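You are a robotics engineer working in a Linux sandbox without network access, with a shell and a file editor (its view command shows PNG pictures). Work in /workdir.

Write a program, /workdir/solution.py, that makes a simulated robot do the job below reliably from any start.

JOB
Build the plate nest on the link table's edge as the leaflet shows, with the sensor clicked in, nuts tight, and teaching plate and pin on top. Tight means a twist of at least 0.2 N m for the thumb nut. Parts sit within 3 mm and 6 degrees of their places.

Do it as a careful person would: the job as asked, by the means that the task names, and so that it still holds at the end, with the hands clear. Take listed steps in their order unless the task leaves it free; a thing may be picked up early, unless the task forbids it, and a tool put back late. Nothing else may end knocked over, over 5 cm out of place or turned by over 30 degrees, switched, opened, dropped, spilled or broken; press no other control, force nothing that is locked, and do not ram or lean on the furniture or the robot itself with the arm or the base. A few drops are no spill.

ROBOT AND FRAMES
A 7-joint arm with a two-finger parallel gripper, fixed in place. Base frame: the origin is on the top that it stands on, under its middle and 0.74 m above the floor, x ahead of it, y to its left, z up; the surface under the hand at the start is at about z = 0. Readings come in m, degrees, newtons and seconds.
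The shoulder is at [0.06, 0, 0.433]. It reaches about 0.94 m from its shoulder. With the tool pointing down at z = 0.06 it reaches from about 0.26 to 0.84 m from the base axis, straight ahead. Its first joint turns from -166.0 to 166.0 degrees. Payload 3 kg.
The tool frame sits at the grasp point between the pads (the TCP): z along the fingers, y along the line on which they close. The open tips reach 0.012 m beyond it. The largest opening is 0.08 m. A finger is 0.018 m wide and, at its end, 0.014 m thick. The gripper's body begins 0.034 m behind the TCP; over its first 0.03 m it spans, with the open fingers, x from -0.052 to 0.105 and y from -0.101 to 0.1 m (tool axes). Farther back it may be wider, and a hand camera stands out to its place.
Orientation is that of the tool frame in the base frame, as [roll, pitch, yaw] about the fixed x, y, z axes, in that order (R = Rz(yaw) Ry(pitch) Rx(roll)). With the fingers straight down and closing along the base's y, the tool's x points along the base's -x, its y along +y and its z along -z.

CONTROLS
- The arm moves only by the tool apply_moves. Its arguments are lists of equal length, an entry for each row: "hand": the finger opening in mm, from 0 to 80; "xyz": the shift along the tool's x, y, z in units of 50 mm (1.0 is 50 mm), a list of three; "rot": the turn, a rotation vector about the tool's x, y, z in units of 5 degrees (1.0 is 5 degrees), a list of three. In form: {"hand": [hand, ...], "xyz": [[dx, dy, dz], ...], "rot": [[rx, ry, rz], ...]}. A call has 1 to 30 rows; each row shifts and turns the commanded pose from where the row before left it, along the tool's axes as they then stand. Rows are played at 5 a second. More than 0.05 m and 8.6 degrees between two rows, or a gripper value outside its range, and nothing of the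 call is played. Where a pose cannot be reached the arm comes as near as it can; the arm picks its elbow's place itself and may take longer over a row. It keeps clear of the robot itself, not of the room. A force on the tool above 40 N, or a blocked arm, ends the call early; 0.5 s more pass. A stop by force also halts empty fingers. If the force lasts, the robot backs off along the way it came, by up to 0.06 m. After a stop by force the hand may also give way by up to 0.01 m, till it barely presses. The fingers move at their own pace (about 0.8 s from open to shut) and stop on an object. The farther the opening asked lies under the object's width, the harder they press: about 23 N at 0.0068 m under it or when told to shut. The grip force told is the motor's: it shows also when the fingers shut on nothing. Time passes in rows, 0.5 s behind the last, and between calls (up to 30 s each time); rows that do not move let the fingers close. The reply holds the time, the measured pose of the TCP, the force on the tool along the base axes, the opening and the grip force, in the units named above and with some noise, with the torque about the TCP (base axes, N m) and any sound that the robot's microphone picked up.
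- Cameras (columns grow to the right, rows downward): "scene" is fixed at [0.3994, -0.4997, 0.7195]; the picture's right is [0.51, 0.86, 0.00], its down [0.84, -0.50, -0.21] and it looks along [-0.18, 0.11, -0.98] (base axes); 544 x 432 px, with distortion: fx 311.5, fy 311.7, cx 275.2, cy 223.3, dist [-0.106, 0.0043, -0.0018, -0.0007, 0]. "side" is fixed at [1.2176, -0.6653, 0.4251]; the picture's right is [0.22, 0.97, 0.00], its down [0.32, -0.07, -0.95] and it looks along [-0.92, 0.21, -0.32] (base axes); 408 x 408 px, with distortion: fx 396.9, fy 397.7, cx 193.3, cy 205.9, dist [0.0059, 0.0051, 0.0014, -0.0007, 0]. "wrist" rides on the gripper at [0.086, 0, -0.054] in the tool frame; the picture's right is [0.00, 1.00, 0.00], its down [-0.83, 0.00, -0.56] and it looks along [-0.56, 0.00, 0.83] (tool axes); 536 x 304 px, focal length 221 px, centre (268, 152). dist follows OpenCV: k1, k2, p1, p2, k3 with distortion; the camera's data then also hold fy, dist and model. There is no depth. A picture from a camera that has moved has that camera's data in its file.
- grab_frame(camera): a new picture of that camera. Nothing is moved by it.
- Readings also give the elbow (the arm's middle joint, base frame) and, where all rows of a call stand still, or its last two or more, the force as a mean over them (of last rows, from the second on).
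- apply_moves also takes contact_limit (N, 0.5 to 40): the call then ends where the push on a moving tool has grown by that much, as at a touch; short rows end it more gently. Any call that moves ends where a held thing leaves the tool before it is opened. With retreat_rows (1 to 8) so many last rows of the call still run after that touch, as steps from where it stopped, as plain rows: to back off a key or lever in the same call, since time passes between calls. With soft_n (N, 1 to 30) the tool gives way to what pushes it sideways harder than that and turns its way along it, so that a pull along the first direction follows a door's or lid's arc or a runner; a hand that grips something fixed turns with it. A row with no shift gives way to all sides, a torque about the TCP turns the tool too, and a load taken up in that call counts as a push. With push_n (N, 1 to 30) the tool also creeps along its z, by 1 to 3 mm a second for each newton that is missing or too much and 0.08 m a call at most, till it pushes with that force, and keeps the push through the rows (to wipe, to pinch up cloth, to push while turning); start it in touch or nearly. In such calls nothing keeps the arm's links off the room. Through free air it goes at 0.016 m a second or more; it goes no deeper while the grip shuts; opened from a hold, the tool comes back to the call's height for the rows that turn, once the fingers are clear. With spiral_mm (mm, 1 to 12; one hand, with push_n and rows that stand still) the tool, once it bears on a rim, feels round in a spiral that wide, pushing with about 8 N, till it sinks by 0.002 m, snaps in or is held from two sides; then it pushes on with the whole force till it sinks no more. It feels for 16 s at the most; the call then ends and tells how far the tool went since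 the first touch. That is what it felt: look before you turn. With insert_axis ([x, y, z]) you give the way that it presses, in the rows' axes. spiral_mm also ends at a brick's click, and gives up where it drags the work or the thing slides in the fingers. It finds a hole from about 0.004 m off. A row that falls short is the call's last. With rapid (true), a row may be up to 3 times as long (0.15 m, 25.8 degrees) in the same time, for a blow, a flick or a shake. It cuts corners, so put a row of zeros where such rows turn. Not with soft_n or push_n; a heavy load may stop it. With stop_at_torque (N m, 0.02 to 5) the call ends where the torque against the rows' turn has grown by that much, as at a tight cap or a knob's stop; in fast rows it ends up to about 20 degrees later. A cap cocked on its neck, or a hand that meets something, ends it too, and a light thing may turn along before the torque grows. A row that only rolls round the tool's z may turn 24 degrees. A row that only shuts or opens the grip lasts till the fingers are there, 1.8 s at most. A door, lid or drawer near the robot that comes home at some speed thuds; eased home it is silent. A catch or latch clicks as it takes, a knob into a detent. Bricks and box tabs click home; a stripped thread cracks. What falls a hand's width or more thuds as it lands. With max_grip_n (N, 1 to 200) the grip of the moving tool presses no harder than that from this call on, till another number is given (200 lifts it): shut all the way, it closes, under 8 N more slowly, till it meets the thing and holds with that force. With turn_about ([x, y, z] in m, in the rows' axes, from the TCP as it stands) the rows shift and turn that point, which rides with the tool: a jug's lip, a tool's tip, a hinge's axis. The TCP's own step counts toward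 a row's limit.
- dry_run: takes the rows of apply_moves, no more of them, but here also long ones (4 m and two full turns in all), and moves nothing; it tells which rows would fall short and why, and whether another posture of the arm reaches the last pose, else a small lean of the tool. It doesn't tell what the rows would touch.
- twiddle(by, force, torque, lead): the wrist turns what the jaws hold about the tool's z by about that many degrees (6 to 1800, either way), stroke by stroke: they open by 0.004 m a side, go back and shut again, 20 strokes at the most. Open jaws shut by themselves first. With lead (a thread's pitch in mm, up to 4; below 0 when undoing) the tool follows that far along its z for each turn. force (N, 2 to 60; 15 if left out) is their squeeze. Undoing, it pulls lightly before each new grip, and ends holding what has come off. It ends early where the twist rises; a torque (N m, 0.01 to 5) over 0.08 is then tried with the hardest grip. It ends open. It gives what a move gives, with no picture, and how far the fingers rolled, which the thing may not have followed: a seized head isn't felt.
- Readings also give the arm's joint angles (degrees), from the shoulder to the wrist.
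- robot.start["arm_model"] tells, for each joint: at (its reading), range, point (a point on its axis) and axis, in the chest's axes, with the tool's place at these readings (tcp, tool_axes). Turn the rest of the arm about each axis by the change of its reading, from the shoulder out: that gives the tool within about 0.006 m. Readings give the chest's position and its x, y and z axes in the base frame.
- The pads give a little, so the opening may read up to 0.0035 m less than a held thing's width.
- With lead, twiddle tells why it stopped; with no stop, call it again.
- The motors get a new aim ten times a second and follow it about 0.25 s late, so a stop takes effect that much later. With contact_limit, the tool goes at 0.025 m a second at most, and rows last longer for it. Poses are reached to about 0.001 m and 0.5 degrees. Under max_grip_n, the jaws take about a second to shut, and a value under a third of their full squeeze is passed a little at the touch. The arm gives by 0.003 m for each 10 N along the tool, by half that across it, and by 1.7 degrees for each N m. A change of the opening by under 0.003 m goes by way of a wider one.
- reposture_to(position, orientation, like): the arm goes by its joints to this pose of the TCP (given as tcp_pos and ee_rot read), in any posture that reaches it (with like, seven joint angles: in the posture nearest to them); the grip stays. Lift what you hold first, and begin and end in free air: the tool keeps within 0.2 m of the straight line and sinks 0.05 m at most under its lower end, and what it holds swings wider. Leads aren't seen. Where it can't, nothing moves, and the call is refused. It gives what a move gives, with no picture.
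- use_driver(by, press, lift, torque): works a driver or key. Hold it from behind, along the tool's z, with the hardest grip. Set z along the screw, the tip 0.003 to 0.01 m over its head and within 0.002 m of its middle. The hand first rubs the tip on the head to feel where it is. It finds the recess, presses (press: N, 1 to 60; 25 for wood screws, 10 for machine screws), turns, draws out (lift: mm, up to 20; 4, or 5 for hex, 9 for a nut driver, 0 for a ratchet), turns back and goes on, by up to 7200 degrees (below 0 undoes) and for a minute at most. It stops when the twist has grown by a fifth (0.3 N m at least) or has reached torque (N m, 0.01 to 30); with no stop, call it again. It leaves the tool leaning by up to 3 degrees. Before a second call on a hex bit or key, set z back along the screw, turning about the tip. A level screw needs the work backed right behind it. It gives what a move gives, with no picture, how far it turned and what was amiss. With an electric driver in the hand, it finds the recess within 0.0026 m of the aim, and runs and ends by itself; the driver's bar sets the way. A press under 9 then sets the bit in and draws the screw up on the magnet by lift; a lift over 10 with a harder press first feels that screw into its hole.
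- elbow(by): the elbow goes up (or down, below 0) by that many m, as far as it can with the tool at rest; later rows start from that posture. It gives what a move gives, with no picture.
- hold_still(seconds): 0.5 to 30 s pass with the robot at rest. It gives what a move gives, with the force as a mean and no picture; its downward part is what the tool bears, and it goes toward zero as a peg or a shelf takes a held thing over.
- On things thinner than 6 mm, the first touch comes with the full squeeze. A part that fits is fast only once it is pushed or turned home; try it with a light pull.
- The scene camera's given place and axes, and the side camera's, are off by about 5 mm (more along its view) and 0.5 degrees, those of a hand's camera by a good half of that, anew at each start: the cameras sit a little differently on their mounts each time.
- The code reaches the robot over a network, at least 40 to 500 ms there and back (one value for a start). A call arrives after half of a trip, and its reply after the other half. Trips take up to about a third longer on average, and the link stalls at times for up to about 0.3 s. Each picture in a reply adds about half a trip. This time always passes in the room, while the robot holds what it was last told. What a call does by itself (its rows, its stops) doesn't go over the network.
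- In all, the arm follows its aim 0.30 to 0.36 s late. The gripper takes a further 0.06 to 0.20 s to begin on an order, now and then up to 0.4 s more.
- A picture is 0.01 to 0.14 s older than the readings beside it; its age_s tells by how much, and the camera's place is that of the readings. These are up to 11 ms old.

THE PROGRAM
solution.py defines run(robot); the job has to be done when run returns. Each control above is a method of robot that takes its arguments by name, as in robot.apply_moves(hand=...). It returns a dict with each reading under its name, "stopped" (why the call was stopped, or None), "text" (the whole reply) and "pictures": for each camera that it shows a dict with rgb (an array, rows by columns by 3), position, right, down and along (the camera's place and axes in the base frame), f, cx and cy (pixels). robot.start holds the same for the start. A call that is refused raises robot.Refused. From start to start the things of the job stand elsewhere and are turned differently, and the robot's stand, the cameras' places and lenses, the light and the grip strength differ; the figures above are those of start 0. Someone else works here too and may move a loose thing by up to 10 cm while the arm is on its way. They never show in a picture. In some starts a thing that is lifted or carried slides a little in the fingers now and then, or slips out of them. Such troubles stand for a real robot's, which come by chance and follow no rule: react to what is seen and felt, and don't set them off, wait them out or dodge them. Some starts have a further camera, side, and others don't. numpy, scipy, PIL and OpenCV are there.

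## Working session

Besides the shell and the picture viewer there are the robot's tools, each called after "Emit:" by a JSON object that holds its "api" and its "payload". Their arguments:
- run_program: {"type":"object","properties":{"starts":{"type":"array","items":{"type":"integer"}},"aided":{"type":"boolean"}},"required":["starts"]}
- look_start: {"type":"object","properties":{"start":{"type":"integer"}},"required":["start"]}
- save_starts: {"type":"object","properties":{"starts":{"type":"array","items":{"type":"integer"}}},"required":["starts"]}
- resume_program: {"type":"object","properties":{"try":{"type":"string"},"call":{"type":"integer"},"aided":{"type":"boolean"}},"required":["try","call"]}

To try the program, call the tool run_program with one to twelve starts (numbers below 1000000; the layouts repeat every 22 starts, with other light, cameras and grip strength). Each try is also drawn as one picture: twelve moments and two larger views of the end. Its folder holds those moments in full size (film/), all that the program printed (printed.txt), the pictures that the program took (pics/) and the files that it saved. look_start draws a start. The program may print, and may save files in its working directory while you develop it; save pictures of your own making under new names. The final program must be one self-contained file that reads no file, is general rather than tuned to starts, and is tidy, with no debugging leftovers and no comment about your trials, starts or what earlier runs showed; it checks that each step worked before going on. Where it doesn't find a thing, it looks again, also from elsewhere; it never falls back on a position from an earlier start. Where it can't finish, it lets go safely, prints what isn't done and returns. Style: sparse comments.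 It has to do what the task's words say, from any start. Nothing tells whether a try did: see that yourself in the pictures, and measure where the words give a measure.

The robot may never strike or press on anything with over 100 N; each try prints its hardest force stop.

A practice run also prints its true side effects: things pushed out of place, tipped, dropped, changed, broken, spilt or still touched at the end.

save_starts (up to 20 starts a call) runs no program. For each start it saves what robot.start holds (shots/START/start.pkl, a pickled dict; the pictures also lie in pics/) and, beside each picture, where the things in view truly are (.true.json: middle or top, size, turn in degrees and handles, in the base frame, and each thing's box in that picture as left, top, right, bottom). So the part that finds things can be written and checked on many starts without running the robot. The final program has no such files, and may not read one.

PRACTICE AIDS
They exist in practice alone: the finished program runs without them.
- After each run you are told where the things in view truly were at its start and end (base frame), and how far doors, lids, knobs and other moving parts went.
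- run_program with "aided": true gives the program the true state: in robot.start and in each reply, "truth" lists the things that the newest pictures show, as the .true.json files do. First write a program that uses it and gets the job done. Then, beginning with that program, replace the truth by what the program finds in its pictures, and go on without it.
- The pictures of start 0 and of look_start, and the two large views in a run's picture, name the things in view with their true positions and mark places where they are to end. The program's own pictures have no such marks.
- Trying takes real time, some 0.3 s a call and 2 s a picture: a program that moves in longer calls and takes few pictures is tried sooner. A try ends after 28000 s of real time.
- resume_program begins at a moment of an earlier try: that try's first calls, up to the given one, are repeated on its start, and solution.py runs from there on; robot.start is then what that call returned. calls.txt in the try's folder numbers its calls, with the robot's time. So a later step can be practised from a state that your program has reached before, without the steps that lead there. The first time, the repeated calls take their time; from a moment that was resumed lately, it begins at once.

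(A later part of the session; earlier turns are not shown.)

View /workdir/view/m.png

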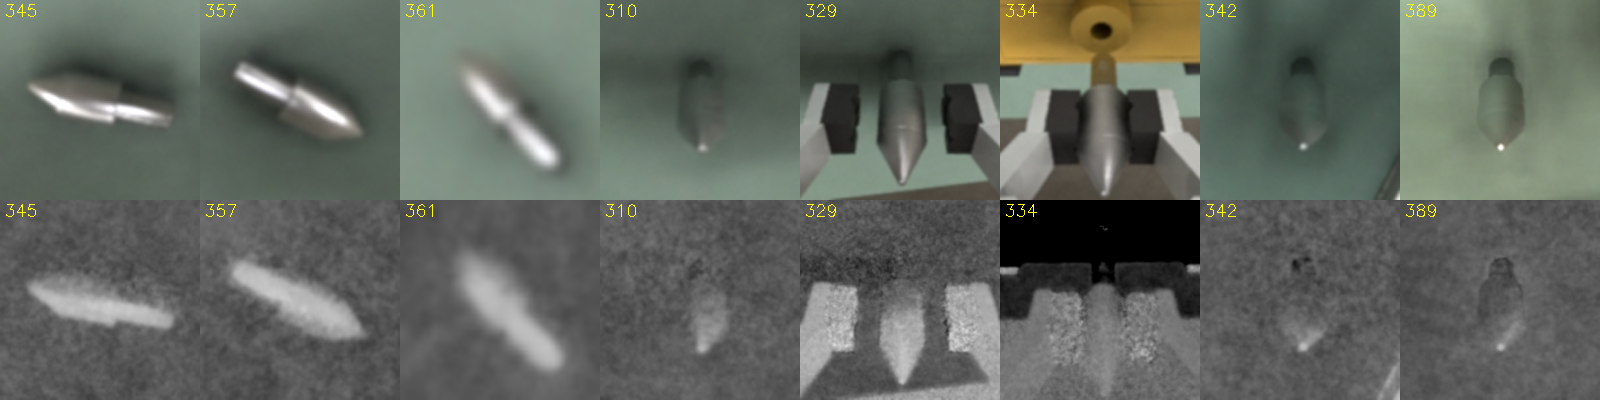

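```bash
cd /workdir && wc -l src/*.py && cat src/a_geom.py src/b_parts.py src/c_arm.py
```

```text
  225 src/a_geom.py
  128 src/b_parts.py
  139 src/c_arm.py
  264 src/d_view.py
  205 src/e_find.py
   92 src/f_room.py
  189 src/g_look.py
  225 src/h_plan.py
  378 src/i_build.py
 1845 total
"""Builds the hand-off plate nest: finds the parts by fitting their shapes to pictures, then fits them in order."""
import collections
import copy
import functools
import itertools
import re

import cv2
import numpy as np
from scipy.spatial.transform import Rotation

MM = 0.001
DEG = np.pi / 180
UP = np.array([0.0, 0.0, 1.0])


# ---------------------------------------------------------------- frames

def unit(v):
    v = np.asarray(v, float)
    return v / np.maximum(np.linalg.norm(v, axis=-1, keepdims=True), 1e-12)


def frame(position=(0, 0, 0), rotation=None):
    T = np.eye(4)
    T[:3, 3] = position
    if rotation is not None:
        T[:3, :3] = rotation
    return T


def shift(x=0.0, y=0.0, z=0.0):
    return frame((x, y, z))


def turn(x=0.0, y=0.0, z=0.0):
    return frame(rotation=cv2.Rodrigues(np.array([x, y, z], float))[0])


def twist(v):
    return shift(*v[:3]) @ turn(*v[3:])


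def inverse(T):
    return frame(-T[:3, :3].T @ T[:3, 3], T[:3, :3].T)


def apply(T, points):
    return np.asarray(points, float) @ T[:3, :3].T + T[:3, 3]


def rotvec(R):
    return Rotation.from_matrix(R[:3, :3]).as_rotvec()


def angle_between(A, B):
    return float(np.arccos(np.clip((np.sum(A[:3, :3] * B[:3, :3]) - 1) / 2, -1, 1)))


def distance(A, B):
    return float(np.linalg.norm(A[:3, 3] - B[:3, 3]))


def blend(A, B, t):
    step = turn(*(t * rotvec(A[:3, :3].T @ B[:3, :3])))
    return frame((1 - t) * A[:3, 3] + t * B[:3, 3], (A @ step)[:3, :3])


def raised(pose, height):
    return shift(z=height) @ pose


def backed(tool, way):
    return tool @ shift(z=-way)


def upright(pose):
    return pose[2, 2] > 0.9


def ramp(x, zero, one):
    return np.clip((x - zero) / (one - zero), 0, 1)


def thinned(items, most):
    return items[::len(items) // most + 1]


def compass(length, count):
    return [length * turn(z=2 * np.pi * i / count)[:3, 0] for i in range(count)]


def grid(*axes):
    return np.stack(np.meshgrid(*axes, indexing='ij'), -1).reshape(-1, len(axes))


# ---------------------------------------------------------------- shapes (sizes in mm)

def loft(lower, upper):
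    return np.array([lower, upper], float) * MM


def prism(outline, z0, z1):
    return loft([(x, y, z0) for x, y in outline], [(x, y, z1) for x, y in outline])


def box(x0, x1, y0, y1, z0, z1):
    return prism([(x0, y0), (x1, y0), (x1, y1), (x0, y1)], z0, z1)


def ring(radius, z, x=0.0, y=0.0, sides=24):
    a = np.arange(sides) * 2 * np.pi / sides
    return [(x + radius * np.cos(t), y + radius * np.sin(t), z) for t in a]


def square(half, z, x=0.0, y=0.0):
    return [(x + i * half, y + j * half, z) for i, j in ((-1, -1), (1, -1), (1, 1), (-1, 1))]


def cone(r0, z0, r1, z1, x=0.0, y=0.0, sides=24):
    return loft(ring(r0, z0, x, y, sides), ring(r1, z1, x, y, sides))


def rod(radius, z0, z1, x=0.0, y=0.0, sides=24):
    return cone(radius, z0, radius, z1, x, y, sides)


def along(a, b, spacing):
    count = max(1, int(np.linalg.norm(b - a) / spacing + 0.37))
    return a + (b - a) * ((np.arange(count) + 0.5) / count)[:, None]


def face_planes(solid):
    """Outward planes of a loft: its sides, then its two ends."""
    lower, upper = solid
    normals = np.cross(np.roll(upper, -1, 0) - lower, upper - np.roll(lower, -1, 0))
    ends = [np.cross(r - r[0], np.roll(r, -1, 0) - r[0]).sum(0) for r in solid]
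    normals = unit(np.vstack([normals, ends]) * 1e6)
    anchors = np.vstack([lower, lower[0], upper[0]])
    normals *= np.sign(np.sum(normals * (anchors - solid.mean((0, 1))), 1))[:, None]
    return np.c_[normals, -np.sum(normals * anchors, 1)]


class Shape:
    """A union of convex lofts, with marks (rims of holes, prints) on faces that look up."""

    def __init__(self, solids, marks=(), spacing=0.0):
        self.solids = solids
        planes = [face_planes(s) for s in solids]
        self.planes, self.firsts = np.vstack(planes), np.cumsum([0] + [len(p) for p in planes[:-1]])
        self.corners = np.vstack([s.reshape(-1, 3) for s in solids])
        self.low, self.high = self.corners.min(0), self.corners.max(0)
        self.centre = (self.low + self.high) / 2
        self.radius = np.linalg.norm(self.corners - self.centre, axis=1).max()
        if spacing:
            self._sample_edges(marks, spacing * MM)

    def _sample_edges(self, marks, spacing):
        faces = collections.defaultdict(list)
        for solid, first in zip(self.solids, self.firsts):
            n, normal, corner = len(solid[0]), self.planes[first:, :3], lambda k, i: tuple(solid[k, i % n].round(6))
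            for i in range(n):
                faces[frozenset((corner(0, i), corner(1, i)))] += normal[i], normal[(i - 1) % n]
                for k in (0, 1):
                    faces[frozenset((corner(k, i), corner(k, i + 1)))] += normal[i], normal[n + k]
        outer = {ends: [n for n in normals if min(n @ m for m in normals) > -0.999] for ends, normals in faces.items()}
        edges = [(*np.array(sorted(ends)), *normals[:2], False) for ends, normals in outer.items() if len(normals) > 1]
        for mark in marks:
            mark = np.array(mark) * MM
            edges += [(a, b, UP, UP, True) for a, b in zip(mark, np.roll(mark, -1, 0))]
        rows = []
        for a, b, n1, n2, mark in edges:
            points = along(a, b, spacing)
            tail = np.r_[unit(b - a), n1, n2, np.linalg.norm(b - a) / len(points), mark]
            rows.append(np.c_[points, np.tile(tail, (len(points), 1))])
        rows = np.vstack(rows)
        point, tangent, n1, n2, mark = rows[:, :3], rows[:, 3:6], rows[:, 6:9], rows[:, 9:12], rows[:, 13] > 0
        # How much of a small circle round an edge is solid tells a true edge from a seam between lofts.
        a = (np.arange(36) + 0.5) * 10 * DEG
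        circle = np.cos(a)[:, None, None] * n1 + np.sin(a)[:, None, None] * np.cross(tangent, n1)
        filled = (self.depth((point + 0.2 * MM * circle).reshape(-1, 3)) < 0).reshape(36, -1).mean(0)
        smooth = (np.sum(n1 * n2, 1) > 0.84) & ~mark
        keep = mark | (smooth & (filled < 0.51)) | (filled < 0.43) | ((filled > 0.6) & (filled < 0.9))
        self.point, self.tangent, self.n1, self.n2 = point[keep], tangent[keep], n1[keep], n2[keep]
        self.length, self.smooth = rows[keep, 12], smooth[keep]

    def _per_solid(self, reduce, rows):
        return np.array([reduce(part, axis=0) for part in np.split(rows, self.firsts[1:])])

    def depth(self, points):
        """Signed distance from the surface; outside it never reads too large."""
        return self._per_solid(np.maximum.reduce, self.planes[:, :3] @ points.T + self.planes[:, 3:]).min(0)

    def hides(self, eye, points, slack=0.1 * MM):
        """Which points the shape hides from the eye."""
        rate = self.planes[:, :3] @ (points - eye).T + 1e-13
        t = -(self.planes[:, :3] @ eye + self.planes[:, 3] + slack)[:, None] / rate
        enter = self._per_solid(np.maximum.reduce, t * (rate < 0))
        leave = self._per_solid(np.minimum.reduce, np.where(rate > 0, t, 1))
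        return (enter < leave).any(0)

    def seen_edges(self, eye, most):
        """Indices of the edge samples that show from the eye, and how many each one stands for."""
        ray = eye - self.point
        f1, f2 = np.einsum('ij,ij->i', ray, self.n1), np.einsum('ij,ij->i', ray, self.n2)
        facing = np.flatnonzero(np.where(self.smooth, f1 * f2 < 0, (f1 > 0) | (f2 > 0)))
        index = thinned(facing, most)
        return index[~self.hides(eye, self.point[index])], len(facing) / max(len(index), 1)

    def skin(self, spacing):
        """Points all over the surface."""
        points = [self.corners]
        for lower, upper in self.solids:
            for a, b, c, d in zip(lower, np.roll(lower, -1, 0), upper, np.roll(upper, -1, 0)):
                points += [along(a, b, spacing), along(c, d, spacing), along(a, c, spacing)]
                points += [along(a + t * (c - a), b + t * (d - b), spacing)
                           for t in np.linspace(0, 1, int(np.linalg.norm(c - a) / spacing) + 2)[1:-1]]
            for end in (lower, upper):
                rim = np.vstack([along(a, b, spacing) for a, b in zip(end, np.roll(end, -1, 0))])
                points += [along(end.mean(0), p, spacing) for p in rim]
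        points = np.vstack(points)
        points = points[self.depth(points) > -0.1 * MM]
        count = len(self.corners)
        first = np.unique(np.round(points[count:] / (0.7 * spacing)), axis=0, return_index=True)[1]
        return np.vstack([points[:count], points[count:][first]])


# ---------------------------------------------------------------- the kit and its surroundings

SIDES = (-1, 1)
CORNERS = ((-1, 1), (1, 1), (1, -1), (-1, -1))
STUD_X, GUIDE_X, GUIDE_Y = 30.0, 61.4, 40.25
LINK_Z, BRACKET_Z, DECK_Z, THREAD_Z, STUD_Z = 44.9, 51.8, 79.8, 85.9, 92.0


def stud_holes(z):
    return [ring(8.6, z)] + [ring(3.45, z, i * STUD_X, 0, 16) for i in SIDES]


def link_shape():
    solids = [box(-123, 123, -26, 103.6, 32.5, LINK_Z), box(-56, 56, -30.6, 26, LINK_Z, BRACKET_Z),
              box(-56, 56, -30.6, -26, 24.4, LINK_Z)]
    for i in SIDES:
        solids += [rod(2.9, BRACKET_Z, STUD_Z, i * STUD_X, 0, 16), box(i * 93.5, i * 116.5, -40, -16, 0, 3),
                   box(i * 93.5, i * 116.5, -16, 94, 0, 32.5)]
    marks = [ring(8.4, BRACKET_Z), ring(7, LINK_Z, -70, 72.1)]
    marks += [ring(4.15, LINK_Z, i * 105.2, y, 12) for i in SIDES for y in (0.1, 80.5)]
    return Shape(solids, marks, 3.0)


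def deck_shape():
    wing = [(35.9, -24.9), (48, -53.4), (71, -53.4), (75, -49.4), (75, 49.4), (71, 53.4), (48, 53.4), (35.9, 24.9)]
    solids = [box(-35.9, 35.9, -24.9, 24.9, 0, 10)] + [prism([(i * x, y) for x, y in wing], 0, 10) for i in SIDES]
    return Shape(solids, stud_holes(10) + [square(6.3, 10, i * GUIDE_X, j * GUIDE_Y) for i, j in CORNERS], 3.0)


def guide_shape():
    wall = [(10.9, 32.4), (10.9, 42.6), (6.8, 42.6), (3.1, 38.1), (3.1, 32.4)]
    mitre = [(u, u, z) for u, z in wall]
    return Shape([box(-5.9, 5.9, -5.9, 5.9, 0, 12), box(-10.9, 10.9, -10.9, 10.9, 12, 32.4),
                  loft([(u, -10.9, z) for u, z in wall], mitre), loft([(-10.9, u, z) for u, z in wall], mitre)],
                 spacing=2.0)


def wedge(half, side):
    return loft(*[[(x, y, z) for y, z in side] for x in (-half, half)])


LINK = link_shape()
LEAFLET = Shape([wedge(210, [(-96, 0), (57, 265), (60, 263), (-92, 0)])], spacing=12.0)
HOLDER = Shape([box(-100, 100, -50, 50, 0, 18.6)], [square(6.6, 18.6, x, -27.5) for x in (-75, -25, 25, 75)], 4.0)
LEAFLET_BULK = Shape([wedge(211, [(-98, 0), (56, 267), (62, 264), (-90, 0)]), box(-211, 211, -96, 99, 0, 4),
                      wedge(130, [(-94, 0), (52, 255), (58, 255), (98, 0)])])
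STAND = Shape([box(-202, 152, -128, 218, 72, 101), rod(110, 0, 72), rod(40, 101, 900, -150, 170, 12),
               box(-95, 132, -95, 95, 101, 118), box(-90, 60, -68, 68, 118, 200), rod(70, 118, 330, 60, 0, 12)])
SHAPES = {
    'sensor': Shape([rod(7.8, 0, 34.7)], [ring(4.8, 35.3)], 2.0),
    'spacer': Shape([box(-43, 43, -21.8, 21.8, 0, 18)], stud_holes(18), 2.5),
    'deck': deck_shape(),
    'nut': Shape([rod(12.9, 3.5, 16.6), rod(9, 0, 3.5)], [ring(3.1, 16.6, sides=16)], 2.0),
    'guide': guide_shape(),
    'plate': Shape([box(-63.9, 63.9, -42.6, 42.6, 0, 7.2), rod(14, 7.2, 29.7)], [ring(5.1, 29.7)], 3.0),
    'pin': Shape([rod(4.85, 0, 18.8), rod(7.9, 18.8, 37.5), cone(7.9, 37.5, 0.8, 49.4)], spacing=2.0),
}


def finger_solids(side, gap):
    def section(y0, y1, x, z):
        return [(-x, side * (gap / 2 + y0), z), (x, side * (gap / 2 + y0), z),
                (x, side * (gap / 2 + y1), z), (-x, side * (gap / 2 + y1), z)]
    return [loft(section(0, 14, 9, 11.7), section(0, 14, 9, -6)),
            loft(section(7, 14.5, 9, -6), section(15, 26, 10.5, -23)),
            loft(section(9, 26, 10.5, -23), section(9, 26, 10.5, -36))]


@functools.cache
def finger_shape(gap):
    return Shape(finger_solids(-1, gap) + finger_solids(1, gap))


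def hand_shape():
    def section(x, y, z):
        return [(-x, -y, z), (x, -y, z), (x, y, z), (-x, y, z)]
    camera = [(71, -66), (93, -51), (108, -72), (86, -87)]
    return Shape([loft(section(18, 98, -34), section(23, 103, -46)), loft(section(23, 103, -46), section(32, 104, -120)),
                  box(-53, -20, -18, 18, -80, -43), loft(*[[(x, y, z) for x, z in camera] for y in (-14, 14)]),
                  box(28, 80, -6, 6, -100, -70), box(-45, 45, -94, 94, -152, -112), rod(48, -300, -112, sides=12)])


HAND = hand_shape()


def rests(shape, *turns):
    """Poses in which a shape lies on z = 0 with its middle over the origin."""
    poses = [turn(*np.radians(t)) @ shift(*-shape.centre) for t in turns]
    return [shift(z=-apply(T, shape.corners)[:, 2].min()) @ T for T in poses]


class Thing:
    """Something in the scene. Its fold is the number of alike turns about its z; 0 if it is round."""

    def __init__(self, name, shape, colour, fold=1, tumbles=(), bulk=None, berth=0.0):
        self.name, self.shape, self.colour, self.fold = name, shape, colour, fold
        self.kind = name.split()[-1]
        self.rests = [np.eye(4)] + rests(shape, *tumbles)
        self.bulk, self.berth = bulk or shape, berth
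        self.skin = self.bulk.skin(np.clip(shape.radius / 22, 4 * MM, 15 * MM))
        self.spots = thinned(shape.centre + 0.9 * (shape.skin(shape.radius / 6)[len(shape.corners):] - shape.centre), 60)
        self.pose = self.grip = None
        self.seated = False

    def __repr__(self):
        return self.name

    @property
    def centre(self):
        return apply(self.pose, self.shape.centre)

    def at(self, pose):
        twin = copy.copy(self)
        twin.pose = pose
        return twin


def kit():
    side, over = (0, 90, 0), (180, 0, 0)
    sides = (side, (0, -90, 0), (90, 0, 0), (-90, 0, 0))
    table = [('sensor', 'orange', 0, (side,)), ('spacer', 'blue', 2, ()), ('deck', 'white', 2, ()),
             ('first nut', 'yellow', 0, (side, over)), ('second nut', 'yellow', 0, (side, over)),
             ('red guide', 'red', 1, sides), ('first black guide', 'black', 1, sides),
             ('second black guide', 'black', 1, sides), ('third black guide', 'black', 1, sides),
             ('plate', 'yellow', 2, ()), ('pin', 'steel', 0, (side,))]
    return [Thing(name, SHAPES[name.split()[-1]], *rest) for name, *rest in table]


# ---------------------------------------------------------------- the arm

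CAMERA = shift(0.086, 0, -0.0535) @ turn(y=-34.18 * DEG) @ turn(z=90 * DEG)


def tool_pose(position, yaw, pitch=0.0):
    """Fingers down, the camera towards yaw; a positive pitch lifts the camera."""
    return shift(*position) @ turn(z=yaw) @ turn(x=np.pi) @ turn(y=pitch)


def lean(tool):
    return np.degrees(np.arccos(np.clip(-tool[2, 2], -1, 1)))


def reading_pose(reading):
    return frame(reading['tcp_pos'], Rotation.from_euler('xyz', reading['ee_rot'], degrees=True).as_matrix())


class Kinematics:
    def __init__(self, start):
        model = start['arm_model']
        chest = frame(start['chest position'], np.array(start['chest axes']).T)
        self.rest = np.radians(model['at'])
        self.low = np.radians(np.maximum(np.array(model['range'])[:, 0] + 4, [-360, -360, -360, 33, -360, -360, -360]))
        self.spare = np.radians([4, 4, 4, 1.5, 4, 4, 4])
        self.high = np.radians(model['range'])[:, 1] - self.spare
        self.points, self.axes = apply(chest, model['point']), unit(np.array(model['axis']) @ chest[:3, :3].T)
        self.tool = chest @ frame(model['tcp'], np.array(model['tool_axes']).T)
        self.shoulder = self.points[0]

    def forward(self, q):
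        """The tool's pose, and a point on each joint's axis with that axis."""
        R, t, points, axes = np.eye(3), np.zeros(3), np.zeros((7, 3)), np.zeros((7, 3))
        for i in range(7):
            points[i], axes[i] = R @ self.points[i] + t, R @ self.axes[i]
            R = R @ cv2.Rodrigues(self.axes[i] * (q[i] - self.rest[i]))[0]
            t = points[i] - R @ self.points[i]
        return frame(t, R) @ self.tool, points, axes

    def solve(self, pose, seed, slack=0.0):
        """Joint angles near the seed that reach the pose with the elbow up, or None."""
        limits = self.low - slack, self.high + np.minimum(slack, self.spare)
        q, weight, last = np.clip(seed, *limits), np.array([1, 1, 0.15, 1, 1, 1, 1]), np.inf
        for step in range(40):
            tool, points, axes = self.forward(q)
            error = np.r_[pose[:3, 3] - tool[:3, 3], 0.3 * cv2.Rodrigues(pose[:3, :3] @ tool[:3, :3].T)[0][:, 0]]
            size = np.linalg.norm(error)
            if size < 0.4 * MM:
                return q
            if step > 5 and size > 0.97 * last:
                return None
            last = size
            arms = tool[:3, 3] - points
            linear = axes[:, [1, 2, 0]] * arms[:, [2, 0, 1]] - axes[:, [2, 0, 1]] * arms[:, [1, 2, 0]]
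            J = np.r_[linear.T, 0.3 * axes.T] * weight
            change = weight * (J.T @ np.linalg.solve(J @ J.T + 1e-4 * np.eye(6), error))
            q = np.clip(q + change * min(1, 0.5 / np.abs(change).max()), *limits)
        return None

    def reach(self, pose):
        wrist = pose[:3, 3] - 0.207 * pose[:3, 2] - self.shoulder
        if np.linalg.norm(wrist) > 0.81:
            return None
        azimuth = np.arctan2(wrist[1], wrist[0])
        roll = azimuth - np.arctan2(-pose[0, 1], pose[1, 1])
        roll = (roll + 225 * DEG) % (2 * np.pi) - 225 * DEG
        far = np.clip((np.hypot(wrist[0], wrist[1]) - 0.2) / 0.55, 0, 1)
        return self.solve(pose, np.array([azimuth, 1.1 * far, 0, 2.8 - 1.7 * far, 0, 0.2 + 0.7 * far, roll]))

    def links(self, q):
        """Spheres round the wrist and the forearm."""
        _, points, axes = self.forward(q)
        wrist, elbow = points[5], points[3]
        centres = [wrist + 0.06 * axes[5], wrist - 0.06 * axes[5], (wrist + points[6]) / 2,
                   0.75 * wrist + 0.25 * elbow, 0.5 * wrist + 0.5 * elbow, 0.25 * wrist + 0.75 * elbow, elbow]
        return np.array(centres), np.array([0.068, 0.068, 0.065, 0.095, 0.085, 0.08, 0.09])


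class Arm:
    """Plays poses as rows and keeps track of the pose that is commanded."""

    def __init__(self, robot):
        self.robot = robot
        self.model = Kinematics(robot.start)
        self.opening, self.sounds = 80.0, []
        self.take(robot.start, rebase=True)

    def take(self, reading, rebase=False):
        self.reading = reading
        self.pose = reading_pose(reading)
        self.joints = np.radians(reading['joint angles'])
        self.gap = reading['finger_gap'] / MM
        self.sounds += re.findall('[a-z]+', str(reading.get('heard', '')))
        if rebase or reading['stopped']:
            self.aim = self.pose
        return reading

    def play(self, poses, opening=None, step=45 * MM, swing=8.3 * DEG, **options):
        """Moves through the poses; False if the arm was stopped on the way."""
        self.opening = self.opening if opening is None else float(np.clip(opening, 0, 80))
        path = [self.aim]
        for pose in poses:
            start = path[-1]
            count = int(np.ceil(max(distance(start, pose) / step, angle_between(start, pose) / swing, 0.5) - 1e-6))
            path += [blend(start, pose, (i + 1) / count) for i in range(count)]
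        for first in range(0, len(path) - 1, 30):
            part = path[first:first + 31]
            rows = [inverse(a) @ b for a, b in zip(part, part[1:])]
            reading = self.robot.apply_moves(
                hand=[self.opening] * len(rows), xyz=[np.round(r[:3, 3] / (50 * MM), 7).tolist() for r in rows],
                rot=[np.round(rotvec(r) / (5 * DEG), 7).tolist() for r in rows], **options)
            self.aim = part[-1]
            if self.take(reading)['stopped']:
                return False
        return True

    def grip(self, opening, **options):
        return self.play([self.aim], opening, **options)

    def roll(self, angle, sink, swing, **options):
        count = int(abs(angle) / swing) + 1
        return self.play([self.aim @ twist(np.array([0, 0, sink, 0, 0, angle]) * (i + 1) / count) for i in range(count)],
                         swing=swing, **options)

    def press(self, force, slide=np.zeros(3), **options):
        """Presses straight down, and then slides along."""
        to_tool, count = self.aim[:3, :3].T, int(np.ceil(np.linalg.norm(slide) / (4 * MM)))
        rows = [[0.0] * 3] * 4 + [(to_tool @ slide / max(count, 1) / (50 * MM)).tolist()] * count
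        self.take(self.robot.apply_moves(hand=[self.opening] * len(rows), xyz=rows, rot=[[0.0] * 3] * len(rows),
                                         push_n=force, insert_axis=(to_tool @ -UP).tolist(), **options), rebase=True)

    def reposture(self, pose, joints):
        angles = Rotation.from_matrix(pose[:3, :3]).as_euler('xyz', degrees=True)
        self.take(self.robot.reposture_to(position=pose[:3, 3].tolist(), orientation=angles.tolist(),
                                          like=np.degrees(joints).tolist()))
        if not self.reading['stopped']:
            self.aim = pose
```

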